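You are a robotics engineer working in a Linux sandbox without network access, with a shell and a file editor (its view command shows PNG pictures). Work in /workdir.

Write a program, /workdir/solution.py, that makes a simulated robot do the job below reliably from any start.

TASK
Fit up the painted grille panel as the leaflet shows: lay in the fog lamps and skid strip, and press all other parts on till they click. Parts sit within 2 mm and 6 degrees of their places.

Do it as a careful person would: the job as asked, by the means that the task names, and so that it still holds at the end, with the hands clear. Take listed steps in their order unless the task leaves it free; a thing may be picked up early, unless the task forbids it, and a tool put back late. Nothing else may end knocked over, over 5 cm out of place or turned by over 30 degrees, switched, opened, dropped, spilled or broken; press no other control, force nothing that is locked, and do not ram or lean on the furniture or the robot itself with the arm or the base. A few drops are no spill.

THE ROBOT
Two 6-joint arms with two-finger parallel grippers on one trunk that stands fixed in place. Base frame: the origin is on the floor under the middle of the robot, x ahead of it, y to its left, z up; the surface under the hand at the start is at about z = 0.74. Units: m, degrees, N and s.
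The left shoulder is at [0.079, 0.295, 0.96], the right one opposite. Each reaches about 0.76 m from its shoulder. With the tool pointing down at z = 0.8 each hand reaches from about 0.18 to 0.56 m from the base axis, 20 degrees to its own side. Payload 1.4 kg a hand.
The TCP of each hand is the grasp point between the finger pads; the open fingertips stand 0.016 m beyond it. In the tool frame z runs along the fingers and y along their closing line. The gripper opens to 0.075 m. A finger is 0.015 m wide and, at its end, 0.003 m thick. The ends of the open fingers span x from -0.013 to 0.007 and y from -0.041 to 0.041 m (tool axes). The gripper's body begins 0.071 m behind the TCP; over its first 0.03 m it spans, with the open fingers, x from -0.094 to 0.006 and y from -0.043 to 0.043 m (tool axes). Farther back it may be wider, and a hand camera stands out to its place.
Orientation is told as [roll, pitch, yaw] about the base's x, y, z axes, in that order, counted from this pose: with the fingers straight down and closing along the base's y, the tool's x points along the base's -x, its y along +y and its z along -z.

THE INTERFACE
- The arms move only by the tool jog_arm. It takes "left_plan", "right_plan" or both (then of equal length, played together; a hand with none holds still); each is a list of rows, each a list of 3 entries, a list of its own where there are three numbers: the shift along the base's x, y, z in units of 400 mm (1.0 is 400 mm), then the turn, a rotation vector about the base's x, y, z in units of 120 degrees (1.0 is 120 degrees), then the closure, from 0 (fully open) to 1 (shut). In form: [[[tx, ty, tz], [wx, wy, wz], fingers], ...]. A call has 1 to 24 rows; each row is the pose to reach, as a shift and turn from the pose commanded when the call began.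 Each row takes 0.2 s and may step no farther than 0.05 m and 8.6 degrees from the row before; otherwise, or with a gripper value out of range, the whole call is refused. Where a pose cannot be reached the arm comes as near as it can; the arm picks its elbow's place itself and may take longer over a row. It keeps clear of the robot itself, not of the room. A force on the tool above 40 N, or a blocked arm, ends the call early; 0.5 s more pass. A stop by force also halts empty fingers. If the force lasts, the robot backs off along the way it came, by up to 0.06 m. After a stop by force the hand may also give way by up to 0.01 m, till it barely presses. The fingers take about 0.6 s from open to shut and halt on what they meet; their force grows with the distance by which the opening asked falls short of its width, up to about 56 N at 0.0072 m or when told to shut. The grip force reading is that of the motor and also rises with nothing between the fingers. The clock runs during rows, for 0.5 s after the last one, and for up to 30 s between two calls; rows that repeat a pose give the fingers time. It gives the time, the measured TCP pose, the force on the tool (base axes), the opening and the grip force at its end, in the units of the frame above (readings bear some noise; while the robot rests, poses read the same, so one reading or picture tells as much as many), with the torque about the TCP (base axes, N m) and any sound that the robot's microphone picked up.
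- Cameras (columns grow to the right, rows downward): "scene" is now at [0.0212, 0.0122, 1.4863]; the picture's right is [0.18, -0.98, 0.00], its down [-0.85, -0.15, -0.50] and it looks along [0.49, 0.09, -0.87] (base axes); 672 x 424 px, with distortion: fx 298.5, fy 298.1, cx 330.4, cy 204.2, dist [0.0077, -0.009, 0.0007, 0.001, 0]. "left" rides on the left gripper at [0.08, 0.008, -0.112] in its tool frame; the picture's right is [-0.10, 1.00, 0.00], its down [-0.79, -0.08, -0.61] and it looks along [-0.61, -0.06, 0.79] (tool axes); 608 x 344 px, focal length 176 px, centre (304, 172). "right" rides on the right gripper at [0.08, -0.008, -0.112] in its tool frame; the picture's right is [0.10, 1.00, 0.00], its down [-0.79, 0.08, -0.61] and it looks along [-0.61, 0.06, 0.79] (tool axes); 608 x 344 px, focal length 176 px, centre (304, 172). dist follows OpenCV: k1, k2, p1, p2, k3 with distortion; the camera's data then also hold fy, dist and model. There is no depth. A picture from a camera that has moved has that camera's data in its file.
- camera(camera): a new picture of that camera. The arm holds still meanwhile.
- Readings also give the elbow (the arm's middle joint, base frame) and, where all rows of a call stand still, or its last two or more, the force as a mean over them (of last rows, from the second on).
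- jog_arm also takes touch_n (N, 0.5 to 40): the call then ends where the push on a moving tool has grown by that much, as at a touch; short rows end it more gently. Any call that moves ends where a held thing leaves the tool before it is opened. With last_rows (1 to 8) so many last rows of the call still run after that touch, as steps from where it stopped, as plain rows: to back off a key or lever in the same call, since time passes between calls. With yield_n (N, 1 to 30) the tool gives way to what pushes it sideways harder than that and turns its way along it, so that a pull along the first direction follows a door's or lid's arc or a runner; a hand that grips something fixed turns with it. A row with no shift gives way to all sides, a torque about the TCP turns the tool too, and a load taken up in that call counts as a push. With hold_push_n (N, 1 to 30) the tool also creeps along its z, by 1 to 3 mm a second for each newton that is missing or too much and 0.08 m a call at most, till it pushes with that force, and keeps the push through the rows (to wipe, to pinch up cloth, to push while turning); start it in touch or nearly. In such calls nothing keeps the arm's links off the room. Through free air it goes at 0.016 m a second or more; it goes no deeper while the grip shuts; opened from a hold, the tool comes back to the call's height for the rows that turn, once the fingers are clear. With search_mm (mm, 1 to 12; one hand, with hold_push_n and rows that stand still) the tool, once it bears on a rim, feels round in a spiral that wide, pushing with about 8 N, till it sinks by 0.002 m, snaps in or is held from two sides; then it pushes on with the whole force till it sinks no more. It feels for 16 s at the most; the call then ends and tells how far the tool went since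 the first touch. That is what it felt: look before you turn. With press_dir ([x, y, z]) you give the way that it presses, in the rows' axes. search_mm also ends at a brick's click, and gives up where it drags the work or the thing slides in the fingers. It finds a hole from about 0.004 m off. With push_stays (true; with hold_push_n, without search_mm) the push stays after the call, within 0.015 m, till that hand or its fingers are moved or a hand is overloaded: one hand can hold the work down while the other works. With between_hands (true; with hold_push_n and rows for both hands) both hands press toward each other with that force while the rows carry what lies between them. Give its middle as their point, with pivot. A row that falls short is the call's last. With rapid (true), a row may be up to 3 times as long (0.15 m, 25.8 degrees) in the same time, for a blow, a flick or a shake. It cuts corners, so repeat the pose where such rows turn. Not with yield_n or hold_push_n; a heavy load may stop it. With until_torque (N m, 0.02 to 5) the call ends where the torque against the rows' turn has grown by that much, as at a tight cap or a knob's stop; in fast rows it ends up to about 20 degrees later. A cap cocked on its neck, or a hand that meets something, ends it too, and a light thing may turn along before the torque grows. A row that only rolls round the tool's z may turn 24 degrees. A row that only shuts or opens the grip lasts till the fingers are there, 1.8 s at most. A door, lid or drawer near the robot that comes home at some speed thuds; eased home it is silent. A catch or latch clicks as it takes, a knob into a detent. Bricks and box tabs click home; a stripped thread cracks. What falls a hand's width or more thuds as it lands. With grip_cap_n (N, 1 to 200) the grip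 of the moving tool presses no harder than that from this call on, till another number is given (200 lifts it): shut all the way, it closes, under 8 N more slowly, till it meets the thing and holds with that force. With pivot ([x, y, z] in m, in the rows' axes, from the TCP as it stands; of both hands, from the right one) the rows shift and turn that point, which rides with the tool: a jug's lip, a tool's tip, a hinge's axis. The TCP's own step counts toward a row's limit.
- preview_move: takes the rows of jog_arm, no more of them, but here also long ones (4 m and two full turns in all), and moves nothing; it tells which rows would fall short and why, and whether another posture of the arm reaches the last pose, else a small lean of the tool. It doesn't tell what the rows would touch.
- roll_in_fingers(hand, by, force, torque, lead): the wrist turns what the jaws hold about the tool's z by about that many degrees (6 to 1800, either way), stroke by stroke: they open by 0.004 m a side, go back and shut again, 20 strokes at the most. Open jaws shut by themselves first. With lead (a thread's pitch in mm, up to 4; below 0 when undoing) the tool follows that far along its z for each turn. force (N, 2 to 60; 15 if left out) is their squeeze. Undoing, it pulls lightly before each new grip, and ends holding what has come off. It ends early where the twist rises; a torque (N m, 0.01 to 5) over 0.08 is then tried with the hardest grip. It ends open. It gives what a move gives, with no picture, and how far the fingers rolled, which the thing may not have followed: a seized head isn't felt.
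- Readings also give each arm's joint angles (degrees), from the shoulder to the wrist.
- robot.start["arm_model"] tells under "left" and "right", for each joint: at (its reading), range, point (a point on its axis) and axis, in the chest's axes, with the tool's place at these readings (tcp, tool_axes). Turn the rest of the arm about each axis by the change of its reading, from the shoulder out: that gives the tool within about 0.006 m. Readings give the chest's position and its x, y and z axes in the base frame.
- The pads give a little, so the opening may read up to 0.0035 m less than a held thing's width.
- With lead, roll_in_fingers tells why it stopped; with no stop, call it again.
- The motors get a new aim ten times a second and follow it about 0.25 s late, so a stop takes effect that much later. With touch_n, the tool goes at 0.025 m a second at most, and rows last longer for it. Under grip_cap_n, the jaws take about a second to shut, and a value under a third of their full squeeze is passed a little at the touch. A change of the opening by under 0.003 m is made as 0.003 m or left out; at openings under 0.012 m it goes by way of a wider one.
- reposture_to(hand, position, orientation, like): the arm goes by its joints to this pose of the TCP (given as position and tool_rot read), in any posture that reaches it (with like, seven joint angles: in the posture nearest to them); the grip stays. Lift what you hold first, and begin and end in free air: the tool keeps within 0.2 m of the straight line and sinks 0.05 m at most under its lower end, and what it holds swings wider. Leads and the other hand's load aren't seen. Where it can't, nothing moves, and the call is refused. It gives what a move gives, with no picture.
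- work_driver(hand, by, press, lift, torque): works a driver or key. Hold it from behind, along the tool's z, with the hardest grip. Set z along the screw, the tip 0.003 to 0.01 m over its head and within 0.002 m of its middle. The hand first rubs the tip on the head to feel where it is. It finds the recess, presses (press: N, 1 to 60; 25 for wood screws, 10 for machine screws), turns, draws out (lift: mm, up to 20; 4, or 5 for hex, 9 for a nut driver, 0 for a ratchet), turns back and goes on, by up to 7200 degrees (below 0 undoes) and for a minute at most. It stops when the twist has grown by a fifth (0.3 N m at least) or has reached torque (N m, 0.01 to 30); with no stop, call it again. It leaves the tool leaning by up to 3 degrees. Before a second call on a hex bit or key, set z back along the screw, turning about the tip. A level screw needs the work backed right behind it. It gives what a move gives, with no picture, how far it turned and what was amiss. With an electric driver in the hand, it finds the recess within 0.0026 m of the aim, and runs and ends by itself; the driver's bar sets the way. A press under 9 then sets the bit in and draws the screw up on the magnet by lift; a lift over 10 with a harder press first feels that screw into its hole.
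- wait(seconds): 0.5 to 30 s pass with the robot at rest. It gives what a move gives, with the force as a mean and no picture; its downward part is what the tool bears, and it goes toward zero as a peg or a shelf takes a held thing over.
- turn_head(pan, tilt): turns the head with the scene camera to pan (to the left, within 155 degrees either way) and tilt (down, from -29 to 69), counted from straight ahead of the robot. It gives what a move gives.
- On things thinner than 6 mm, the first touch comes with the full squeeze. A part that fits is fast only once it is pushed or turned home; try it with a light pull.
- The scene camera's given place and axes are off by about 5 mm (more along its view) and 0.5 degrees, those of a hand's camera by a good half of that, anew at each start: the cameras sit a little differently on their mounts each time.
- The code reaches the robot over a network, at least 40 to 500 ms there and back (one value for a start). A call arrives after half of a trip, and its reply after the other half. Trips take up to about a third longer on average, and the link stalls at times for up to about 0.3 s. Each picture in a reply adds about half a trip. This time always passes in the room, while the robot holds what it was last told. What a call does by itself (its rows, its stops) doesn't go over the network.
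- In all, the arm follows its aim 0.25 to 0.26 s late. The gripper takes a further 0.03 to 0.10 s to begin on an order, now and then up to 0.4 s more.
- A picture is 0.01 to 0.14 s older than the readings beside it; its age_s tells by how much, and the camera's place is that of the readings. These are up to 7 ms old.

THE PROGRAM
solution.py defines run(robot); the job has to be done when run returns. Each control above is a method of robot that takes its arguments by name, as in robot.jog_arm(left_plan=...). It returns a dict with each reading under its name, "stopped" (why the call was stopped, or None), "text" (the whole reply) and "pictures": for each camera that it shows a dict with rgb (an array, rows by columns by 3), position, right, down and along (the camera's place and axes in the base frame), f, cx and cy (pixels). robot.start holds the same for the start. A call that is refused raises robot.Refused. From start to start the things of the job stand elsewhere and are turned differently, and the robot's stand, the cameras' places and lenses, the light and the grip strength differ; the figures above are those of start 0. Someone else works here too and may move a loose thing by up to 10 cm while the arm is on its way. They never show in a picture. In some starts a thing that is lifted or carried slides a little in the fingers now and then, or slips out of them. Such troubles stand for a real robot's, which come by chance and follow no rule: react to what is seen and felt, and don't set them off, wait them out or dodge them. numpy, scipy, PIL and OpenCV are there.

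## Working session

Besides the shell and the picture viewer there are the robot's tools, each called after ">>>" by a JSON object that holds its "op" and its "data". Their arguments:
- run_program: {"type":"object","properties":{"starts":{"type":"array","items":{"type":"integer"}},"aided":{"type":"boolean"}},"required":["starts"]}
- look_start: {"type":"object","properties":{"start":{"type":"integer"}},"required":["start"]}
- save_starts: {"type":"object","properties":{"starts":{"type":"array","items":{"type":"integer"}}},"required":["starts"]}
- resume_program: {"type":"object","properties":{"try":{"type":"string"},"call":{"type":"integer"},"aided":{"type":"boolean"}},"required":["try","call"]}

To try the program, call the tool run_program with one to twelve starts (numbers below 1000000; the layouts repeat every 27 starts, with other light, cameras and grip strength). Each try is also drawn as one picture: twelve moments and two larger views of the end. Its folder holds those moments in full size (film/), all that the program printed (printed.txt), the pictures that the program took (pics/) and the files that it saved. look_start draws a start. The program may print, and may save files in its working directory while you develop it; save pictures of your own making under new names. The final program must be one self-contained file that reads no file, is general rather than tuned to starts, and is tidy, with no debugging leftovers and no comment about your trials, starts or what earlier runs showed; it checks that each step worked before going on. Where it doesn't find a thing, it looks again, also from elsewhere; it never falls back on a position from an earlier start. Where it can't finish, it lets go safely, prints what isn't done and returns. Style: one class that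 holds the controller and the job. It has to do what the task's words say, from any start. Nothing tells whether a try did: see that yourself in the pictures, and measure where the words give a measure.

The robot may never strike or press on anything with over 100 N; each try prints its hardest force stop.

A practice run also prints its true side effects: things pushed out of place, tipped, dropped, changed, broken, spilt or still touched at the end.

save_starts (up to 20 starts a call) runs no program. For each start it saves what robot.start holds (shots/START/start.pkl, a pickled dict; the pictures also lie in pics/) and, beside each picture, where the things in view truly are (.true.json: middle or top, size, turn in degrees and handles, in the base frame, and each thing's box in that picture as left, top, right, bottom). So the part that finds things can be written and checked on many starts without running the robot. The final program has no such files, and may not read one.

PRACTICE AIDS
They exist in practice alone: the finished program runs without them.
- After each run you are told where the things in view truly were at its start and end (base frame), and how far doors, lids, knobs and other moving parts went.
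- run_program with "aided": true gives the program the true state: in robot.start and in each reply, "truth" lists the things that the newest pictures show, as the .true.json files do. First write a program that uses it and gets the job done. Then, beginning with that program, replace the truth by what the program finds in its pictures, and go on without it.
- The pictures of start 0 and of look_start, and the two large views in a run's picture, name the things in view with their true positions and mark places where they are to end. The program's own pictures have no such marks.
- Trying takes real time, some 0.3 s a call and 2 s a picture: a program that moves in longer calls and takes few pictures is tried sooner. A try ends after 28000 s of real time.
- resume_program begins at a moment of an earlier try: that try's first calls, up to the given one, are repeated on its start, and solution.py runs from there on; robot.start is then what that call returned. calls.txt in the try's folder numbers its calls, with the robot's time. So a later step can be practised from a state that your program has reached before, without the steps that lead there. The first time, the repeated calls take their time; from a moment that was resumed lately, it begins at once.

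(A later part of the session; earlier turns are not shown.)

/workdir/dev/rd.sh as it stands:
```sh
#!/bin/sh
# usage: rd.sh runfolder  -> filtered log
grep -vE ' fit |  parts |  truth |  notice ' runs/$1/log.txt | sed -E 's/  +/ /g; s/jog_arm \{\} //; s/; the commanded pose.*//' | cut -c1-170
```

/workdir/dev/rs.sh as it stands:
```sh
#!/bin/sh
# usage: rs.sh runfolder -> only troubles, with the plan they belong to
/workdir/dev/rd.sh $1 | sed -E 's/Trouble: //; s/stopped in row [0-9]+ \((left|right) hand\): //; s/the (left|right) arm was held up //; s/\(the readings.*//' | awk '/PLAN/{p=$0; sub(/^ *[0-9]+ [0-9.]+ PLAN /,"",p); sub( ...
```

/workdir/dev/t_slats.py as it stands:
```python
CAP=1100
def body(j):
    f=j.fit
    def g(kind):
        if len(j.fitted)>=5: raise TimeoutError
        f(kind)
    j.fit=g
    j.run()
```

View /workdir/v/b.png

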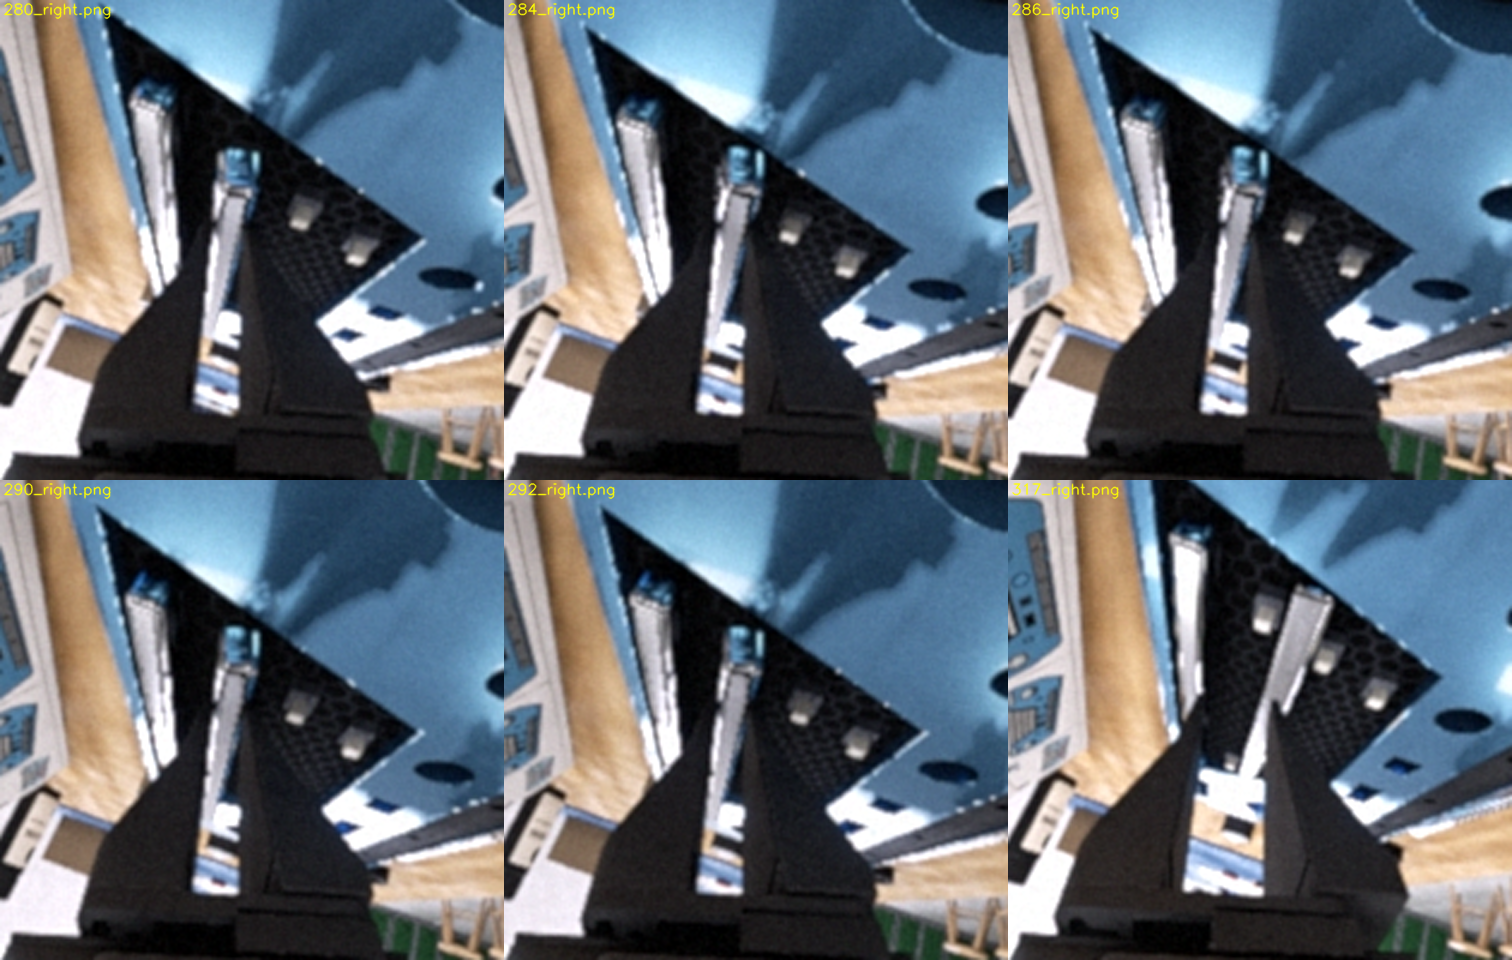

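View /workdir/v/a.png

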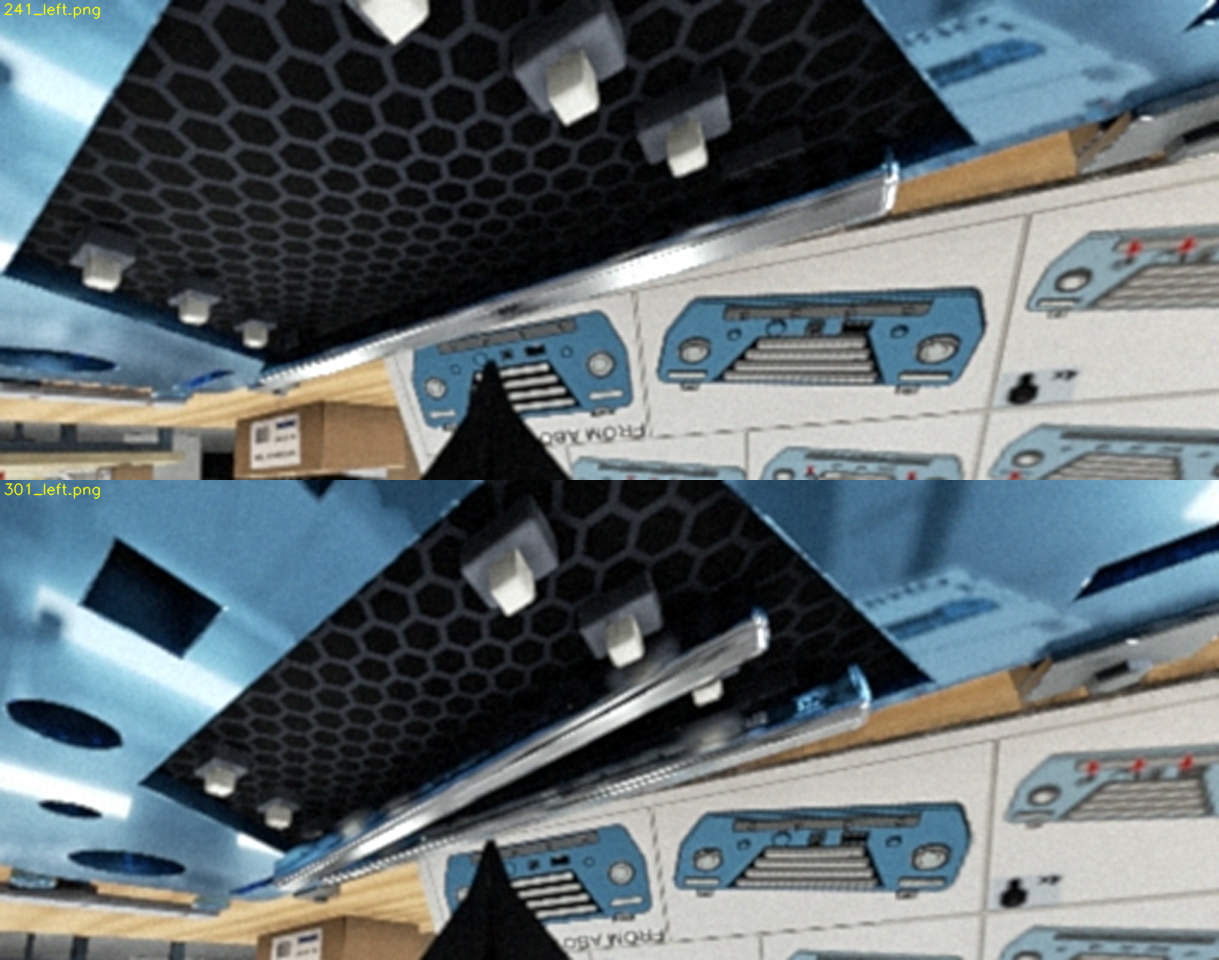

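>>> {"op": "run_program", "data": {"starts": [3028,3029,3033,4055,4086,4082,4113,4072], "aided": true}}

```text
start 3028: the program ran to its end; ended at 552 s after 238 calls; force stops 0; side effects: none; picture: runs/061_start3028/film.png
truly, at the start (base frame, m): fog lamp middle [0.375, 0.346, 0.758], turned 104.0 degrees; fog lamp middle [0.435, 0.473, 0.758], turned 109.0 degrees; skid strip middle [0.429, -0.492, 0.746], turned -102.0 degrees; longest chrome slat middle [0.282, 0.115, 0.747], turned 85.0 degrees; long chrome slat middle [0.292, -0.155, 0.747], turned -97.0 degrees; short chrome slat middle [0.34, -0.094, 0.747], turned 90.0 degrees; shortest chrome slat middle [0.361, 0.267, 0.747], turned -4.0 degrees; lamp ring middle [0.511, 0.296, 0.749], turned -24.0 degrees; lamp ring middle [0.693, 0.375, 0.749], turned -39.0 degrees; running lamp middle [0.659, 0.238, 0.749], turned -63.0 degrees; running lamp middle [0.337, 0.458, 0.749], turned -136.0 degrees; parking sensor middle [0.611, -0.261, 0.75], turned 107.0 degrees; parking sensor middle [0.555, -0.467, 0.75], turned 83.0 degrees; radar cover middle [0.459, -0.295, 0.748], turned 48.0 degrees; front camera middle [0.596, -0.146, 0.751], turned -178.0 degrees; towing eye cover middle [0.575, -0.31, 0.748], turned -157.0 degrees
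truly, at the end (base frame, m): fog lamp middle [0.375, 0.346, 0.758], turned 104.0 degrees; fog lamp middle [0.508, 0.176, 0.776], turned -18.0 degrees; skid strip middle [0.429, -0.492, 0.746], turned -102.0 degrees; longest chrome slat middle [0.562, -0.016, 0.779], turned 85.0 degrees; long chrome slat middle [0.534, -0.013, 0.779], turned -95.0 degrees; short chrome slat middle [0.507, -0.01, 0.779], turned 85.0 degrees; shortest chrome slat middle [0.479, -0.008, 0.779], turned -95.0 degrees; lamp ring middle [0.511, 0.296, 0.749], turned -24.0 degrees; running lamp middle [0.659, 0.238, 0.749], turned -63.0 degrees; parking sensor middle [0.611, -0.261, 0.75], turned 107.0 degrees; parking sensor middle [0.555, -0.467, 0.75], turned 83.0 degrees; radar cover middle [0.459, -0.295, 0.748], turned 48.0 degrees; front camera middle [0.615, -0.53, 0.751], turned -175.0 degrees; towing eye cover middle [0.575, -0.31, 0.748], turned -157.0 degrees; push rivet middle [0.345, 0.033, 0.746], turned -2.0 degrees; push rivet middle [0.403, -0.276, 0.746], turned 82.0 degrees

start 3029: the program ran to its end; ended at 1728 s after 564 calls; force stops 0; side effects: none; picture: runs/061_start3029/film.png
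truly, at the start (base frame, m): fog lamp middle [0.457, 0.374, 0.758], turned -24.0 degrees; fog lamp middle [0.695, 0.438, 0.758], turned -128.0 degrees; skid strip middle [0.492, -0.457, 0.746], turned 1.0 degrees; longest chrome slat middle [0.344, 0.116, 0.747], turned -84.0 degrees; long chrome slat middle [0.301, -0.002, 0.747], turned -88.0 degrees; short chrome slat middle [0.414, -0.089, 0.747], turned 79.0 degrees; shortest chrome slat middle [0.411, 0.121, 0.747], turned -79.0 degrees; lamp ring middle [0.443, 0.259, 0.749], turned 27.0 degrees; lamp ring middle [0.631, 0.249, 0.749], turned -113.0 degrees; running lamp middle [0.382, 0.435, 0.749], turned 115.0 degrees; running lamp middle [0.364, 0.322, 0.749], turned -80.0 degrees; parking sensor middle [0.334, -0.22, 0.75], turned 55.0 degrees; parking sensor middle [0.605, -0.407, 0.75], turned 126.0 degrees; radar cover middle [0.398, -0.255, 0.748], turned 125.0 degrees; front camera middle [0.531, -0.276, 0.751], turned -59.0 degrees; towing eye cover middle [0.737, -0.281, 0.748], turned 17.0 degrees
truly, at the end (base frame, m): fog lamp middle [0.457, 0.374, 0.758], turned -24.0 degrees; fog lamp middle [0.695, 0.438, 0.758], turned -128.0 degrees; skid strip middle [0.492, -0.457, 0.746], turned 1.0 degrees; longest chrome slat middle [0.617, -0.02, 0.779], turned -89.0 degrees; long chrome slat middle [0.589, -0.02, 0.779], turned -89.0 degrees; short chrome slat middle [0.561, -0.021, 0.779], turned 91.0 degrees; shortest chrome slat middle [0.533, -0.021, 0.779], turned -89.0 degrees; lamp ring middle [0.443, 0.259, 0.749], turned 27.0 degrees; lamp ring middle [0.631, 0.249, 0.749], turned -113.0 degrees; running lamp middle [0.382, 0.435, 0.749], turned 115.0 degrees; running lamp middle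 [0.364, 0.322, 0.749], turned -80.0 degrees; parking sensor middle [0.334, -0.22, 0.75], turned 55.0 degrees; parking sensor middle [0.605, -0.407, 0.75], turned 126.0 degrees; radar cover middle [0.398, -0.255, 0.748], turned 125.0 degrees; front camera middle [0.315, -0.278, 0.751], turned -19.0 degrees; towing eye cover middle [0.737, -0.281, 0.748], turned 17.0 degrees

start 3033: the program ran to its end; ended at 708 s after 315 calls; force stops 0; side effects: none; picture: runs/061_start3033/film.png
truly, at the start (base frame, m): fog lamp middle [0.473, 0.398, 0.758], turned -162.0 degrees; fog lamp middle [0.603, 0.408, 0.758], turned 7.0 degrees; skid strip middle [0.57, -0.414, 0.746], turned 0.0 degrees; longest chrome slat middle [0.385, 0.139, 0.747], turned 87.0 degrees; long chrome slat middle [0.416, -0.122, 0.747], turned -88.0 degrees; short chrome slat middle [0.371, -0.123, 0.747], turned -91.0 degrees; shortest chrome slat middle [0.444, 0.102, 0.747], turned -92.0 degrees; lamp ring middle [0.525, 0.317, 0.749], turned 167.0 degrees; lamp ring middle [0.766, 0.366, 0.749], turned 173.0 degrees; running lamp middle [0.617, 0.317, 0.749], turned 0.0 degrees; running lamp middle [0.424, 0.486, 0.749], turned -37.0 degrees; parking sensor middle [0.562, -0.308, 0.75], turned 131.0 degrees; parking sensor middle [0.511, -0.273, 0.75], turned -95.0 degrees; radar cover middle [0.76, -0.224, 0.748], turned -7.0 degrees; front camera middle [0.502, -0.511, 0.751], turned -147.0 degrees; towing eye cover middle [0.685, -0.337, 0.748], turned -173.0 degrees
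truly, at the end (base frame, m): fog lamp middle [0.584, 0.2, 0.776], turned -145.0 degrees; fog lamp middle [0.603, 0.408, 0.758], turned 7.0 degrees; skid strip middle [0.57, -0.414, 0.746], turned 0.0 degrees; longest chrome slat middle [0.654, 0.014, 0.779], turned 89.0 degrees; long chrome slat middle [0.626, 0.014, 0.779], turned -91.0 degrees; short chrome slat middle [0.598, 0.015, 0.779], turned -91.0 degrees; shortest chrome slat middle [0.57, 0.015, 0.779], turned -91.0 degrees; lamp ring middle [0.525, 0.317, 0.749], turned 167.0 degrees; lamp ring middle [0.448, 0.291, 0.749], turned -135.0 degrees; running lamp middle [0.617, 0.317, 0.749], turned 0.0 degrees; running lamp middle [0.424, 0.486, 0.749], turned -37.0 degrees; parking sensor middle [0.562, -0.308, 0.75], turned 131.0 degrees; parking sensor middle [0.511, -0.273, 0.75], turned -95.0 degrees; radar cover middle [0.58, -0.353, 0.749], turned 38.0 degrees; front camera middle [0.502, -0.511, 0.751], turned -147.0 degrees; towing eye cover middle [0.685, -0.337, 0.748], turned -173.0 degrees

start 4055: the program ran to its end; ended at 802 s after 348 calls; force stops 0; side effects: none; picture: runs/061_start4055/film.png
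truly, at the start (base frame, m): fog lamp middle [0.457, 0.374, 0.758], turned -24.0 degrees; fog lamp middle [0.695, 0.438, 0.758], turned -128.0 degrees; skid strip middle [0.492, -0.457, 0.746], turned 1.0 degrees; longest chrome slat middle [0.344, 0.116, 0.747], turned -84.0 degrees; long chrome slat middle [0.301, -0.002, 0.747], turned -88.0 degrees; short chrome slat middle [0.414, -0.089, 0.747], turned 79.0 degrees; shortest chrome slat middle [0.411, 0.121, 0.747], turned -79.0 degrees; lamp ring middle [0.443, 0.259, 0.749], turned 27.0 degrees; lamp ring middle [0.631, 0.249, 0.749], turned -113.0 degrees; running lamp middle [0.382, 0.435, 0.749], turned 115.0 degrees; running lamp middle [0.364, 0.322, 0.749], turned -80.0 degrees; parking sensor middle [0.334, -0.22, 0.75], turned 55.0 degrees; parking sensor middle [0.605, -0.407, 0.75], turned 126.0 degrees; radar cover middle [0.398, -0.255, 0.748], turned 125.0 degrees; front camera middle [0.531, -0.276, 0.751], turned -59.0 degrees; towing eye cover middle [0.737, -0.281, 0.748], turned 17.0 degrees
truly, at the end (base frame, m): fog lamp middle [0.542, 0.165, 0.776], turned 15.0 degrees; fog lamp middle [0.695, 0.438, 0.758], turned -128.0 degrees; skid strip middle [0.492, -0.457, 0.746], turned 1.0 degrees; longest chrome slat middle [0.617, -0.02, 0.779], turned -89.0 degrees; long chrome slat middle [0.589, -0.02, 0.779], turned -89.0 degrees; short chrome slat middle [0.561, -0.021, 0.779], turned -89.0 degrees; shortest chrome slat middle [0.533, -0.021, 0.779], turned -89.0 degrees; lamp ring middle [0.443, 0.259, 0.749], turned 27.0 degrees; lamp ring middle [0.631, 0.249, 0.749], turned -113.0 degrees; running lamp middle [0.382, 0.435, 0.749], turned 115.0 degrees; running lamp middle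 [0.364, 0.322, 0.749], turned -80.0 degrees; parking sensor middle [0.334, -0.22, 0.75], turned 55.0 degrees; parking sensor middle [0.605, -0.407, 0.75], turned 126.0 degrees; radar cover middle [0.398, -0.255, 0.748], turned 125.0 degrees; front camera middle [0.439, -0.55, 0.751], turned -33.0 degrees; towing eye cover middle [0.737, -0.281, 0.748], turned 17.0 degrees

start 4086: the program ran to its end; ended at 906 s after 320 calls; force stops 0; side effects: none; picture: runs/061_start4086/film.png
truly, at the start (base frame, m): fog lamp middle [0.473, 0.398, 0.758], turned -162.0 degrees; fog lamp middle [0.603, 0.408, 0.758], turned 7.0 degrees; skid strip middle [0.57, -0.414, 0.746], turned 0.0 degrees; longest chrome slat middle [0.385, 0.139, 0.747], turned 87.0 degrees; long chrome slat middle [0.416, -0.122, 0.747], turned -88.0 degrees; short chrome slat middle [0.371, -0.123, 0.747], turned -91.0 degrees; shortest chrome slat middle [0.444, 0.102, 0.747], turned -92.0 degrees; lamp ring middle [0.525, 0.317, 0.749], turned 167.0 degrees; lamp ring middle [0.766, 0.366, 0.749], turned 173.0 degrees; running lamp middle [0.617, 0.317, 0.749], turned 0.0 degrees; running lamp middle [0.424, 0.486, 0.749], turned -37.0 degrees; parking sensor middle [0.562, -0.308, 0.75], turned 131.0 degrees; parking sensor middle [0.511, -0.273, 0.75], turned -95.0 degrees; radar cover middle [0.76, -0.224, 0.748], turned -7.0 degrees; front camera middle [0.502, -0.511, 0.751], turned -147.0 degrees; towing eye cover middle [0.685, -0.337, 0.748], turned -173.0 degrees
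truly, at the end (base frame, m): fog lamp middle [0.583, 0.201, 0.776], turned 168.0 degrees; fog lamp middle [0.603, 0.408, 0.758], turned 7.0 degrees; skid strip middle [0.57, -0.414, 0.746], turned 0.0 degrees; longest chrome slat middle [0.654, 0.014, 0.779], turned 89.0 degrees; long chrome slat middle [0.626, 0.014, 0.779], turned -91.0 degrees; short chrome slat middle [0.598, 0.015, 0.779], turned -91.0 degrees; shortest chrome slat middle [0.57, 0.015, 0.779], turned -91.0 degrees; lamp ring middle [0.524, 0.304, 0.749], turned -177.0 degrees; lamp ring middle [0.834, 0.432, 0.749], turned 173.0 degrees; running lamp middle [0.617, 0.317, 0.749], turned 0.0 degrees; running lamp middle [0.424, 0.486, 0.749], turned -37.0 degrees; parking sensor middle [0.562, -0.308, 0.75], turned 131.0 degrees; parking sensor middle [0.511, -0.273, 0.75], turned -95.0 degrees; radar cover middle [0.472, -0.262, 0.751], turned -12.0 degrees; front camera middle [0.502, -0.511, 0.751], turned -147.0 degrees; towing eye cover middle [0.685, -0.337, 0.748], turned -173.0 degrees

start 4082: the program ran to its end; ended at 1214 s after 516 calls; force stops 0; side effects: none; picture: runs/061_start4082/film.png
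truly, at the start (base frame, m): fog lamp middle [0.457, 0.374, 0.758], turned -24.0 degrees; fog lamp middle [0.695, 0.439, 0.758], turned -128.0 degrees; skid strip middle [0.493, -0.456, 0.746], turned 1.0 degrees; longest chrome slat middle [0.344, 0.117, 0.747], turned -84.0 degrees; long chrome slat middle [0.301, -0.002, 0.747], turned -88.0 degrees; short chrome slat middle [0.414, -0.089, 0.747], turned 79.0 degrees; shortest chrome slat middle [0.411, 0.121, 0.747], turned -79.0 degrees; lamp ring middle [0.442, 0.259, 0.749], turned 27.0 degrees; lamp ring middle [0.631, 0.249, 0.749], turned -113.0 degrees; running lamp middle [0.382, 0.435, 0.749], turned 115.0 degrees; running lamp middle [0.364, 0.322, 0.749], turned -80.0 degrees; parking sensor middle [0.334, -0.22, 0.75], turned 55.0 degrees; parking sensor middle [0.605, -0.406, 0.75], turned 126.0 degrees; radar cover middle [0.398, -0.255, 0.748], turned 125.0 degrees; front camera middle [0.531, -0.276, 0.751], turned -59.0 degrees; towing eye cover middle [0.737, -0.281, 0.748], turned 17.0 degrees
truly, at the end (base frame, m): fog lamp middle [0.542, 0.165, 0.776], turned 5.0 degrees; fog lamp middle [0.695, 0.439, 0.758], turned -128.0 degrees; skid strip middle [0.493, -0.456, 0.746], turned 1.0 degrees; longest chrome slat middle [0.617, -0.019, 0.779], turned -89.0 degrees; long chrome slat middle [0.589, -0.02, 0.779], turned -89.0 degrees; short chrome slat middle [0.561, -0.02, 0.779], turned -89.0 degrees; shortest chrome slat middle [0.533, -0.021, 0.779], turned -89.0 degrees; lamp ring middle [0.442, 0.259, 0.749], turned 27.0 degrees; lamp ring middle [0.631, 0.249, 0.749], turned -113.0 degrees; running lamp middle [0.382, 0.435, 0.749], turned 115.0 degrees; running lamp middle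 [0.364, 0.322, 0.749], turned -80.0 degrees; parking sensor middle [0.334, -0.22, 0.75], turned 55.0 degrees; parking sensor middle [0.605, -0.406, 0.75], turned 126.0 degrees; radar cover middle [0.398, -0.255, 0.748], turned 125.0 degrees; front camera middle [0.319, -0.278, 0.751], turned -18.0 degrees; towing eye cover middle [0.737, -0.281, 0.748], turned 17.0 degrees

start 4113: the program ran to its end; ended at 879 s after 360 calls; force stops 0; side effects: none; picture: runs/061_start4113/film.png
truly, at the start (base frame, m): fog lamp middle [0.473, 0.398, 0.758], turned -162.0 degrees; fog lamp middle [0.603, 0.408, 0.758], turned 7.0 degrees; skid strip middle [0.57, -0.414, 0.746], turned 0.0 degrees; longest chrome slat middle [0.385, 0.139, 0.747], turned 87.0 degrees; long chrome slat middle [0.416, -0.122, 0.747], turned -88.0 degrees; short chrome slat middle [0.371, -0.123, 0.747], turned -91.0 degrees; shortest chrome slat middle [0.444, 0.102, 0.747], turned -92.0 degrees; lamp ring middle [0.525, 0.317, 0.749], turned 167.0 degrees; lamp ring middle [0.766, 0.366, 0.749], turned 173.0 degrees; running lamp middle [0.617, 0.317, 0.749], turned 0.0 degrees; running lamp middle [0.424, 0.486, 0.749], turned -37.0 degrees; parking sensor middle [0.562, -0.308, 0.75], turned 131.0 degrees; parking sensor middle [0.511, -0.273, 0.75], turned -95.0 degrees; radar cover middle [0.76, -0.224, 0.748], turned -7.0 degrees; front camera middle [0.502, -0.511, 0.751], turned -147.0 degrees; towing eye cover middle [0.685, -0.337, 0.748], turned -173.0 degrees
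truly, at the end (base frame, m): fog lamp middle [0.584, 0.2, 0.776], turned -148.0 degrees; fog lamp middle [0.603, 0.408, 0.758], turned 7.0 degrees; skid strip middle [0.57, -0.414, 0.746], turned 0.0 degrees; longest chrome slat middle [0.654, 0.014, 0.779], turned 89.0 degrees; long chrome slat middle [0.626, 0.014, 0.779], turned -91.0 degrees; short chrome slat middle [0.598, 0.015, 0.779], turned 89.0 degrees; shortest chrome slat middle [0.57, 0.015, 0.779], turned -91.0 degrees; lamp ring middle [0.525, 0.317, 0.749], turned 167.0 degrees; lamp ring middle [0.439, 0.307, 0.749], turned 112.0 degrees; running lamp middle [0.617, 0.317, 0.749], turned 0.0 degrees; running lamp middle [0.424, 0.486, 0.749], turned -37.0 degrees; parking sensor middle [0.562, -0.308, 0.75], turned 131.0 degrees; parking sensor middle [0.513, -0.274, 0.75], turned -95.0 degrees; radar cover middle [0.485, -0.26, 0.752], turned 9.0 degrees; front camera middle [0.502, -0.511, 0.751], turned -147.0 degrees; towing eye cover middle [0.685, -0.337, 0.748], turned -173.0 degrees

start 4072: the program ran to its end; ended at 827 s after 342 calls; force stops 0; side effects: none; picture: runs/061_start4072/film.png
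truly, at the start (base frame, m): fog lamp middle [0.619, 0.261, 0.758], turned -122.0 degrees; fog lamp middle [0.735, 0.225, 0.758], turned 125.0 degrees; skid strip middle [0.672, -0.553, 0.746], turned -8.0 degrees; longest chrome slat middle [0.368, 0.023, 0.747], turned -92.0 degrees; long chrome slat middle [0.462, -0.066, 0.747], turned 93.0 degrees; short chrome slat middle [0.379, -0.233, 0.747], turned -88.0 degrees; shortest chrome slat middle [0.419, -0.092, 0.747], turned 97.0 degrees; lamp ring middle [0.759, 0.114, 0.749], turned -134.0 degrees; lamp ring middle [0.704, 0.359, 0.749], turned -141.0 degrees; running lamp middle [0.465, 0.258, 0.749], turned -176.0 degrees; running lamp middle [0.414, 0.191, 0.749], turned -113.0 degrees; parking sensor middle [0.615, -0.425, 0.75], turned -18.0 degrees; parking sensor middle [0.418, -0.258, 0.75], turned -92.0 degrees; radar cover middle [0.384, -0.527, 0.748], turned 94.0 degrees; front camera middle [0.539, -0.424, 0.751], turned 180.0 degrees; towing eye cover middle [0.34, -0.282, 0.748], turned 103.0 degrees
truly, at the end (base frame, m): fog lamp middle [0.579, 0.099, 0.776], turned -144.0 degrees; fog lamp middle [0.739, 0.228, 0.758], turned 128.0 degrees; skid strip middle [0.672, -0.553, 0.746], turned -8.0 degrees; longest chrome slat middle [0.656, -0.085, 0.779], turned -88.0 degrees; long chrome slat middle [0.628, -0.086, 0.779], turned 92.0 degrees; short chrome slat middle [0.6, -0.087, 0.779], turned 92.0 degrees; shortest chrome slat middle [0.572, -0.087, 0.779], turned -88.0 degrees; lamp ring middle [0.552, 0.223, 0.749], turned 148.0 degrees; lamp ring middle [0.704, 0.359, 0.749], turned -141.0 degrees; running lamp middle [0.465, 0.258, 0.749], turned -176.0 degrees; running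 lamp middle [0.414, 0.191, 0.749], turned -113.0 degrees; parking sensor middle [0.615, -0.425, 0.75], turned -18.0 degrees; parking sensor middle [0.418, -0.258, 0.75], turned -92.0 degrees; radar cover middle [0.384, -0.527, 0.748], turned 94.0 degrees; front camera middle [0.539, -0.424, 0.751], turned 180.0 degrees; towing eye cover middle [0.34, -0.282, 0.748], turned 103.0 degrees
```

```bash
cd /workdir; for d in runs/061_*; do echo == $d; dev/rs.sh $(basename $d) | grep -v LOOKROUND | cut -c1-170; done; grep -E "SURVEY|  parts" runs/061_start3029/log.txt | cut -c1-420 | head -12
```

```text
== runs/061_start3028
 238 551.9 END fitted 5 clicks 4 fails 0 real 399 cpu 48
== runs/061_start3029
 153 378.1 the short chrome slat isn't where it was seen. <sight #41> s2 right cost 52 at [412.5 -94.5] [ 0 0 79] -> [ 0 0 91] w12 STOP [377. -59.] #40
 564 1727.6 END fitted 4 clicks 4 fails 14 real 1103 cpu 303
== runs/061_start3033
 315 708.4 END fitted 5 clicks 4 fails 1 real 517 cpu 82
== runs/061_start4055
 348 801.5 END fitted 5 clicks 4 fails 0 real 602 cpu 59
== runs/061_start4072
 342 827.2 END fitted 5 clicks 4 fails 0 real 597 cpu 68
== runs/061_start4082
 267 620.4 the short chrome slat doesn't go in. <at #72> s2 right cost 21 at [343.5 -76.5] [ 0 24 124] -> [ 4 24 -87] w12 seat #43
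 351 834.3 the short chrome slat isn't where it was seen. <sight #87> s2 right cost 23 at [337.5 180. ] [ 0 -32 99] -> [ -5 -32 94] w12 seat #86
 366 865.4 the short chrome slat lies on its side. <sight #90> s2 right cost 24 at [337.5 180. ] [ 0 -28 99] -> [ -5 -28 93] w12 seat #88
 487 1155.0 the fog lamp isn't where it was seen. <sight #115> fog left cost 1 at [451.5 375. ] [ 0 4 40] -> [ 0 4 91] w48 seat #114
 516 1213.6 END fitted 5 clicks 4 fails 7 real 830 cpu 91
== runs/061_start4086
 320 905.7 END fitted 5 clicks 4 fails 1 real 615 cpu 100
== runs/061_start4113
 360 879.1 END fitted 5 clicks 4 fails 1 real 635 cpu 93
   5   14.8 SURVEY #1 {} extra 0 block 1
   5   14.8   parts tow(0.74,-0.28)w1.3 fog(0.69,0.44)w1.2 rivet(0.65,-0.32)w1.1 sens(0.60,-0.41)w1.3 ring(0.63,0.25)p1.1 rivet(0.53,-0.52)w1.1 cam/74(0.53,-0.27)p0.4 fog(0.46,0.37)w1.2 ring(0.44,0.26)w1.3 s2(0.41,-0.09)p0.7 s1(0.41,0.12)p0.7 radar(0.40,-0.26)w1.1 rivet(0.38,-0.43)w0.5 run(0.38,0.43)w1.0 run(0.36,0.32)w1.0 strip(0.49,-0.46)w1.2 s4(0.34,0.11)w0.8 sens(0.33,-0.22)w1.1 rivet(0.32,-0.14)w1.1 s3(0.30,-0.0
 231  560.8 SURVEY #58 {} extra 0 block 1
 231  560.8   parts tow(0.74,-0.28)w1.3 fog(0.69,0.44)w1.2 ring(0.63,0.25)p1.1 s1(0.41,0.12)p0.7 run(0.38,0.43)w1.0 cam(0.31,-0.28)w1.0 sens(0.60,-0.41)w1.4 rivet(0.53,-0.52)w1.2 rivet(0.38,-0.42)w0.5 strip(0.49,-0.46)w1.1 fog(0.46,0.37)w0.9 ring(0.44,0.26)w1.1 radar(0.40,-0.25)w1.2 sens(0.33,-0.22)w1.4 rivet(0.32,-0.14)w1.2 run(0.36,0.32)w1.1 rivet(0.65,-0.32)w1.4
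 293  715.1 SURVEY #73 {'fog': -2} extra 9 block 1
 293  715.1   parts tow(0.73,-0.28)w1.3 cam(0.31,-0.28)w1.0 run(0.38,0.43)w0.6 ring(0.44,0.25)w1.1 ring(0.63,0.25)p1.1 sens(0.60,-0.41)w1.4 rivet(0.53,-0.52)w1.2 rivet(0.38,-0.42)w0.5 strip(0.49,-0.46)w1.1 radar(0.40,-0.25)w1.2 sens(0.33,-0.22)w1.4 rivet(0.32,-0.14)w1.2 run(0.36,0.32)w1.1 rivet(0.65,-0.32)w1.4
 329  851.9 SURVEY #84 {'fog': -2} extra 12 block 1
 329  851.9   parts tow(0.74,-0.28)w1.3 cam(0.31,-0.28)w1.0 radar(0.40,-0.25)w1.1 sens(0.33,-0.22)w1.3 rivet(0.32,-0.14)w1.3 ring(0.44,0.26)w1.2 run(0.36,0.32)w0.9 rivet(0.53,-0.52)w1.2 strip(0.49,-0.46)w1.1 run(0.38,0.43)w0.6 ring(0.63,0.25)p1.1 sens(0.60,-0.41)w1.4 rivet(0.38,-0.42)w0.5 rivet(0.65,-0.32)w1.4
 366  983.2 SURVEY #95 {'fog': -2} extra 11 block 1
 366  983.2   parts tow(0.73,-0.28)w1.4 rivet(0.65,-0.32)w1.3 sens(0.60,-0.41)w1.3 rivet(0.53,-0.52)w1.1 radar(0.40,-0.26)w1.2 sens(0.33,-0.22)w1.4 rivet(0.38,-0.43)w0.6 rivet(0.32,-0.15)w1.0 cam(0.31,-0.28)w0.9 ring(0.44,0.26)w1.2 run(0.37,0.32)w0.9 ring(0.63,0.25)p0.7 strip(0.49,-0.46)w1.1 run(0.38,0.43)w0.6
 422 1193.9 SURVEY #113 {'fog': -2} extra 9 block 1
 422 1193.9   parts ring(0.44,0.26)w1.1 radar(0.40,-0.26)w1.2 sens(0.33,-0.22)w1.6 sens(0.60,-0.41)w1.4 rivet(0.53,-0.52)w1.2 strip(0.49,-0.46)w1.1 run(0.38,0.43)w1.0 ring(0.63,0.25)p0.9 rivet(0.32,-0.15)w1.1 run(0.36,0.32)w0.7 tow(0.73,-0.28)w1.4 rivet(0.65,-0.32)w1.3 cam(0.31,-0.28)w0.9 rivet(0.60,0.23)p0.3
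```

```bash
cd /workdir && sed -n 1,50p runs/061_start3029/log.txt | grep -v "  parts\|  truth" | cut -c1-200; echo ...; awk '$1>=215 && $1<=300' runs/061_start3029/log.txt | grep -v "  parts\|  truth" | cut -c1-220 | head -70
```

```text
   5   14.8       #1 fit panel share 1.00 len 271 surprise 1.4
   5   14.8       #1 fit front camera share 0.42 len 7 surprise 1.8
   5   14.8       #1 fit front camera share 0.39 len 6 surprise 1.8
   5   14.8       #1 fit front camera share 0.32 len 5 surprise 2.1
   5   14.8       #1 fit front camera share 0.32 len 5 surprise 3.0
   5   14.8       #1 fit front camera share 0.61 len 9 surprise 1.9
   5   14.8       #1 fit front camera share 0.61 len 10 surprise 1.8
   5   14.8       #1 fit front camera share 0.38 len 7 surprise 2.4
   5   14.8       #1 fit front camera share 0.37 len 6 surprise 1.5
   5   14.8       #1 fit front camera share 0.46 len 6 surprise 1.3
   5   14.8       #1 fit front camera share 0.35 len 5 surprise 2.5
   5   14.8       #1 fit front camera share 0.43 len 7 surprise 2.3
   5   14.8       #1 fit front camera share 0.40 len 5 surprise 1.8
   5   14.8       #1 fit front camera share 0.44 len 8 surprise 1.6
   5   14.8       #1 fit front camera share 0.43 len 8 surprise 0.9
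   5   14.8       #1 fit front camera share 0.27 len 4 surprise 2.2
   5   14.8       #1 fit front camera share 0.34 len 5 surprise 1.4
   5   14.8   notice #1 tow(0.74,-0.28)w1.3 fog(0.69,0.44)w1.2 rivet(0.65,-0.32)w1.1 sens(0.60,-0.41)w1.3 ring(0.63,0.25)p1.1 rivet(0.53,-0.52)w1.1 cam/74(0.53,-0.27)p0.4 fog(0.46,0.37)w1.2 ring(0.44,
   5   14.8 SURVEY #1 {} extra 0 block 1
   8   32.9       #2 fit f1 share 0.99 len 92 surprise 1.3
  10   35.5       #3 fit f1 share 0.97 len 86 surprise 0.8
  12   40.8       #4 fit panel share 1.00 len 375 surprise 1.5
  14   46.2       #5 fit panel share 1.00 len 442 surprise 1.3
  16   50.7       #6 fit panel share 0.98 len 506 surprise 1.4
  18   56.1       #7 fit panel share 1.00 len 340 surprise 1.5
  23   72.7       #8 fit f1 share 1.00 len 93 surprise 1.3
  25   75.5       #9 fit f1 share 0.97 len 85 surprise 1.7
  27   80.6       #10 fit panel share 0.99 len 380 surprise 2.3
  29   86.1       #11 fit panel share 1.00 len 411 surprise 2.3
  31   90.7       #12 fit panel share 0.98 len 538 surprise 2.1
  33   96.1       #13 fit panel share 0.98 len 318 surprise 2.5
  38  113.8       #14 fit panel share 1.00 len 187 surprise 1.7
  38  113.8       #14 fit front camera share 0.19 len 11 surprise 1.2
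  38  113.8       #14 fit front camera share 0.24 len 13 surprise 1.3
  38  113.8   notice #14 ring(0.44,0.26)w1.1 | extra 
  44  139.3       #15 fit panel share 1.00 len 334 surprise 1.7
  44  139.3       #15 fit front camera share 0.36 len 18 surprise 2.2
  44  139.3       #15 fit front camera share 0.31 len 15 surprise 1.3
  44  139.3   notice #15  | extra 
  47  155.1       #16 fit panel share 0.00 len 0 surprise 0.0
  47  155.1       #16 fit panel share 0.00 len 0 surprise 0.0
  47  155.1       #16 fit front camera share 0.67 len 31 surprise 1.3
  47  155.1       #16 fit front camera share 0.48 len 17 surprise 1.3
  47  155.1       #16 fit front camera share 0.20 len 12 surprise 1.3
  47  155.1       #16 fit front camera share 0.21 len 13 surprise 1.2
  47  155.1   notice #16 rivet(0.65,-0.32)w1.4 cam(0.53,-0.28)p0.6 sens(0.60,-0.41)w0.8 | extra 
  47  155.1 PLAN cam right cost 172 at [ 541.  -270.4] [  0   2 -66] -> [  0   2 -26] w29 STOP [ 318.9 -264.7] #16 true-ref [1.5 1.5 0. ] yaw -59 tilt 90
  50  165.8       #17 fit panel share 1.00 len 146 surprise 1.6
...
 217  514.8     jog_arm {} F [-0.2, 0.3, 19.0] w 0.0  heard: snap
 218  517.4   press s2 right L27/-0 [12, 19, 1] ok
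 224  535.6       #56 fit panel share 1.00 len 421 surprise 1.2
 224  535.6   notice #56 fog(0.46,0.37)w0.9 ring(0.44,0.26)w1.1 | extra 
 228  552.6       #57 fit panel share 0.00 len 0 surprise 0.0
 228  552.6       #57 fit panel share 0.00 len 0 surprise 0.0
 228  552.6       #57 fit front camera share 0.28 len 11 surprise 3.4
 228  552.6       #57 fit front camera share 0.29 len 12 surprise 2.0
 228  552.6   notice #57 sens(0.60,-0.41)w1.4 rivet(0.53,-0.52)w1.2 rivet(0.38,-0.42)w0.5 strip(0.49,-0.46)w1.1 | extra 
 231  560.8       #58 fit front camera share 0.42 len 7 surprise 1.8
 231  560.8       #58 fit front camera share 0.41 len 6 surprise 1.8
 231  560.8       #58 fit front camera share 0.39 len 7 surprise 2.3
 231  560.8       #58 fit front camera share 0.38 len 6 surprise 1.4
 231  560.8       #58 fit front camera share 0.43 len 7 surprise 1.2
 231  560.8       #58 fit front camera share 0.32 len 5 surprise 2.2
 231  560.8       #58 fit front camera share 0.44 len 8 surprise 1.7
 231  560.8       #58 fit front camera share 0.42 len 8 surprise 0.9
 231  560.8       #58 fit front camera share 0.28 len 4 surprise 3.5
 231  560.8       #58 fit front camera share 0.40 len 6 surprise 1.6
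 231  560.8       #58 fit front camera share 0.91 len 17 surprise 0.3
 231  560.8       #58 fit front camera share 0.67 len 11 surprise 0.8
 231  560.8   notice #58 tow(0.74,-0.28)w1.3 fog(0.69,0.44)w1.2 ring(0.63,0.25)p1.1 s1(0.41,0.12)p0.7 run(0.38,0.43)w1.0 cam(0.31,-0.28)w1.0 | extra 
 231  560.8 SURVEY #58 {} extra 0 block 1
 234  574.9       #59 fit panel share 1.00 len 336 surprise 1.5
 234  574.9   notice #59 ring(0.44,0.25)w1.1 s1(0.41,0.12)p0.6 | extra 
 234  574.9 PLAN s1 left cost 16 at [409.5 121.5] [  0 -32 -80] -> [  0 -32 -89] w12 seat #59 true-ref [ 1.5 -0.5  0. ] yaw -79 tilt 0
 238  585.9       #60 fit panel share 0.96 len 152 surprise 2.0
 238  585.9       #60 fit shortest chrome slat share 0.69 len 32 surprise 0.8
 238  585.9   sight #60 [ 6.9  1.1 14.4 -0.6 -0.2 -0.7] true-ref [0.3 0.5 0. ] yaw -79 tilt 0
 240  590.1   felt 0.6 True
 241  590.1       #61 fit panel share 0.75 len 107 surprise 1.6
 241  590.1       #61 fit shortest chrome slat share 0.52 len 20 surprise 0.5
 241  590.1   sight #61 [-2.4  1.5 -6.2 -0.3  0.1  0.3] true-ref [-0.5 -0.6  0. ] yaw -79 tilt 0
 246  596.5       #62 fit panel share 0.86 len 134 surprise 0.7
 246  596.5       #62 fit shortest chrome slat share 0.49 len 14 surprise 2.3
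 247  598.8  picked #62 gap 11.0 grip [-1.1  0.4 -1.   0.1 -0.1  0.4] true-ref [ 1.  -1.3  0.5] yaw -78 tilt 0
 249  604.1       #63 fit panel share 0.99 len 259 surprise 1.6
 249  604.1   #63 at [-4.4 -0.8 20.3 -0.6  0.6  0.1] Fz -1 true-ref [ 1.   2.2 20. ] yaw -88 tilt 1
 251  605.9       #64 fit panel share 0.99 len 257 surprise 1.1
 251  605.9   #64 at [-0.4  0.4 12.2  0.1  0.1  0.1] Fz -0 true-ref [ 2.  -1.8 12. ] yaw -88 tilt 0
 255  615.2       #65 fit panel share 0.99 len 250 surprise 2.0
 255  615.2   #65 at [-0.9  1.3  6.5  0.6  0.5 -0. ] Fz 6 true-ref [ 3.  -0.8  7. ] yaw -89 tilt 1
 259  624.4       #66 fit panel share 0.99 len 259 surprise 1.9
 259  624.4   #66 at [-0.4  6.2  6.4  1.5  0.7  0.4] Fz 4 true-ref [ 8.  -1.8  7. ] yaw -88 tilt 2
 263  633.9       #67 fit panel share 0.99 len 255 surprise 2.2
 263  633.9   #67 at [-0.4  2.7  6.6  1.3  0.5 -0.1] Fz 6 true-ref [ 4.  -1.8  7. ] yaw -89 tilt 1
 267  643.2       #68 fit panel share 0.99 len 241 surprise 2.3
 267  643.2   #68 at [-3.  -0.4  0.6  0.7  0.7 -0.3] Fz 3 true-ref [1.  1.2 1. ] yaw -89 tilt 1
 269  644.9       #69 fit panel share 0.99 len 242 surprise 3.5
 269  644.9   #69 at [-2.6 -0.3  1.   0.6  0.5 -0.3] Fz 0 true-ref [1.  1.2 2. ] yaw -89 tilt 1
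 269  644.9  inserted s1
 277  668.3       #70 fit panel share 0.99 len 421 surprise 2.4
 281  675.9     jog_arm {} F [0.6, -0.3, 18.3] w 0.0  heard: snap
 282  678.5   press s1 right L24/0 [10, 18, 2] ok
 287  694.4       #71 fit panel share 0.00 len 0 surprise 0.0
 287  694.4       #71 fit panel share 0.00 len 0 surprise 0.0
 287  694.4   notice #71 run(0.38,0.43)w0.6 | extra tow(0.46,0.37)w-0.4 sens(0.46,0.39)w-0.1 sens(0.38,0.44)w0.2 sens(0.37,0.45)w0.5
 289  703.5       #72 fit panel share 0.00 len 0 surprise 0.0
 289  703.5       #72 fit panel share 0.00 len 0 surprise 0.0
 289  703.5   notice #72  | extra tow(0.69,0.44)w-0.3 tow(0.72,0.44)w-0.2 rivet(0.68,0.43)w0.2 rivet(0.68,0.45)w-0.1 tow(0.45,0.37)w-0.3 sens(0.47,0.38)w-0.1 sens(0.47,0.36)w-0.2
 293  715.1       #73 fit front camera share 0.42 len 6 surprise 1.4
 293  715.1       #73 fit front camera share 0.36 len 5 surprise 2.1
 293  715.1       #73 fit front camera share 0.27 len 4 surprise 1.1
 293  715.1       #73 fit front camera share 0.32 len 5 surprise 1.5
 293  715.1       #73 fit front camera share 0.45 len 8 surprise 2.5
 293  715.1       #73 fit front camera share 0.43 len 7 surprise 2.5
 293  715.1       #73 fit front camera share 0.54 len 10 surprise 2.1
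 293  715.1       #73 fit front camera share 0.44 len 7 surprise 1.8
 293  715.1       #73 fit front camera share 0.18 len 3 surprise 1.8
 293  715.1       #73 fit front camera share 0.40 len 7 surprise 2.1
```

```bash
cd /workdir && python3 dev/pics.py 061_start3029:56,71,72,73; cat dev/notice.py dev/state.py; cat src/c_vision.py | sed -n 1,60p
```

```text
exec(open('/workdir/dev/lib.py').read())
SHORT={k.name:n for k,n in zip(LEAFLET,['s4','s3','s2','s1','fog','ring','run','sens','tow','cam','radar','strip','rivet'])}
def brief(parts): return ' '.join('%s%s(%.3f,%.3f)%s%.1f'%(SHORT[p.kind.name],'/%d'%round(p.tilt/DEG) if p.tilt!=p.kind.tilts[0] else '',*middle(p)[:2],'w' if p.whole else 'p',p.worth) for p in parts)
def replay(R,n):
    e=next(r for r in R.R if r['what']=='notice' and r['n']==n); p=R.pic(n); p.pose=e['pose']
    fitted=[SimpleNamespace(kind=KINDS[k],pose=T) for k,T,f,t in e['parts'] if f]
    view=lay_out(p,[(PANEL,e['panel']),*bodies_of(fitted),(PLATFORM,shift()),*bod(e['hiding'])])
    kinds=[k for k in LEAFLET for _ in range(len(k.seats)-len(of_kind(fitted,k)))]
    return e,p,view,kinds
def topim(p,view,found=(),bulky=None,box=(100,700,200,1000)):
    im=sample(p.rgb,project(p,apply(inverse(p.pose),MAP_POINTS))); im[~view.seen]*=.45
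    if bulky is not None: im[bulky&grown(~bulky,.002)]=(255,0,0)
    im=im.clip(0,255).astype(np.uint8)
    for m in found:
        k=hull_of([m[0].covered]); im[grown(k,.002)&~k]=(0,255,0)
    return im[box[0]:box[1],box[2]:box[3]][::-1,::-1]
if __name__=='__main__':
    ims=[]
    for a in sys.argv[1:]:
        r,ns=a.split(':'); R=Rec(r)
        for n in map(int,ns.split(',')):
            e,p,view,kinds=replay(R,n); bulky=set_aside_bulky(view); found=find_things(view,[k for k in LEAFLET if any(k is x for x in kinds)])
            print(r,n,brief([m[0] for m in found])); ims.append(label(topim(p,view,found,bulky),'%s #%d'%(r[9:],n)))
    z=float(os.environ.get('Z',.8)); save('a',cv2.resize(grid(ims,int(os.environ.get('C',2))),None,fx=z,fy=z,interpolation=cv2.INTER_AREA))
exec(open('/workdir/dev/phead.py').read())
KN={k.name:k for k in LEAFLET}
def recpic(run,R,n):
    r=next(r for r in R if r['what']=='pic' and r['n']==n)
    return read_picture(dict(r['data'],rgb=cv2.imread(f'/workdir/runs/{run}/i{n:03d}.jpg')[...,::-1]))
def state(run,n):
    """planner state at notice n of a run"""
    R=pickle.load(open(f'/workdir/runs/{run}/rec.pkl','rb')); N=[r for r in R if r['what']=='notice']
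    pic=recpic(run,R,N[0]['n']); pic.pose=N[0]['pose']; v=lay_out(pic,[(PANEL,N[0]['panel']),(PLATFORM,shift())]); bulky=set_aside_bulky(v)
    r=[r for r in N if r['n']<=n][-1]; parts=[SimpleNamespace(kind=KN[k],pose=p,fitted=f,tilt=t,fallen=t in KN[k].falls) for k,p,f,t in r['parts']]
    s=SimpleNamespace(R=R,panel=r['panel'],parts=parts,blocks=find_block(v),ground=np.float32((TABLE_Z+.25)*bulky),table=~grown(~v.table,.02),arms=arms())
    s.room=lambda q=None:make_room([(PANEL,s.panel)]+bodies_of(without(s.blocks+parts,[q])),s.ground,s.table,[])
    s.near=lambda x,y:min([p for p in parts if not p.fitted],key=lambda p:norm(p.pose[:2,3]-[x,y]))
    return s
def rpy(T): return Rotation.from_matrix((T@FINGERS_DOWN)[:3,:3]).as_euler('xyz',degrees=True).round().astype(int)
def tell(pl): print('cost %.0f'%pl.cost,pl.arm.name,rpy(pl.part.pose@pl.approach),'->',rpy(pl.end@pl.grip),'w%.0f'%(pl.width/MM),'seat' if pl.seat is not None else pl.end[:2,3])


# Pictures. A body is a shape with its pose.

SCENE_SIGMA = [4 * MM, 4 * MM, 8 * MM, 0.4 * DEG, 0.4 * DEG, 0.4 * DEG]


def read_picture(data):
    pose = shift(*data["position"])
    left, _, right = np.linalg.svd(np.array([data["right"], data["down"], data["along"]], float).T)
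    pose[:3, :3] = left @ right
    return SimpleNamespace(rgb=np.asarray(data["rgb"], np.float32), pose=pose,
                           focal=np.array([data["f"], data.get("fy", data["f"])], float),
                           middle=np.array([data["cx"], data["cy"]]) - 0.5,
                           lens=np.array(data.get("dist", np.zeros(5)), float))


def project(picture, points):
    """Pixels of points in the camera's frame."""
    flat = points[..., :2] / np.maximum(points[..., 2:], MM)
    if picture.lens.any():
        k1, k2, p1, p2, k3 = picture.lens
        square = np.minimum((flat**2).sum(-1, keepdims=True), 3)
        flat = flat * (1 + square * (k1 + square * (k2 + square * k3)) + 2 * flat @ [[p2], [p1]]) + square * [p2, p1]
    return flat * picture.focal + picture.middle


def in_frame(picture, pixels, margin=3):
    return ((pixels > margin) & (pixels < np.array(picture.rgb.shape[1::-1]) - 1 - margin)).all(-1)


def sample(image, pixels):
    """Values of an image at a two-dimensional array of pixels."""
    return cv2.remap(image, pixels.astype(np.float32), None, cv2.INTER_LINEAR, borderMode=cv2.BORDER_REPLICATE)


def unit(vectors):
    return vectors / (norm(vectors)[..., None] + 1e-12)


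def moved(pose, bodies):
    return [(shape, pose @ own) for shape, own in bodies]


def cast(bodies, rays):
    """Distance and colour of what unit rays from the origin meet first."""
    distance, colour = np.full(len(rays), np.inf), np.full(len(rays), WOOD)
    for shape, pose in bodies:
        near = np.flatnonzero(norm(np.cross(rays, apply(pose, shape.centre))) < shape.radius)
        if len(near):
            normals = shape.planes[:, :3] @ pose[:3, :3].T
            slope = rays[near] @ normals.T + 1e-12
            reach = (normals @ pose[:3, 3] - shape.planes[:, 3]) / slope
            enter = np.maximum.reduceat(np.where(slope < 0, reach, 0), shape.starts, 1)
            enter[enter >= np.minimum.reduceat(np.where(slope > 0, reach, np.inf), shape.starts, 1)] = np.inf
            nearer = enter.min(1) < distance[near]
            distance[near[nearer]] = enter.min(1)[nearer]
            colour[near[nearer]] = shape.colours[enter.argmin(1)[nearer]]
    return distance, colour
```

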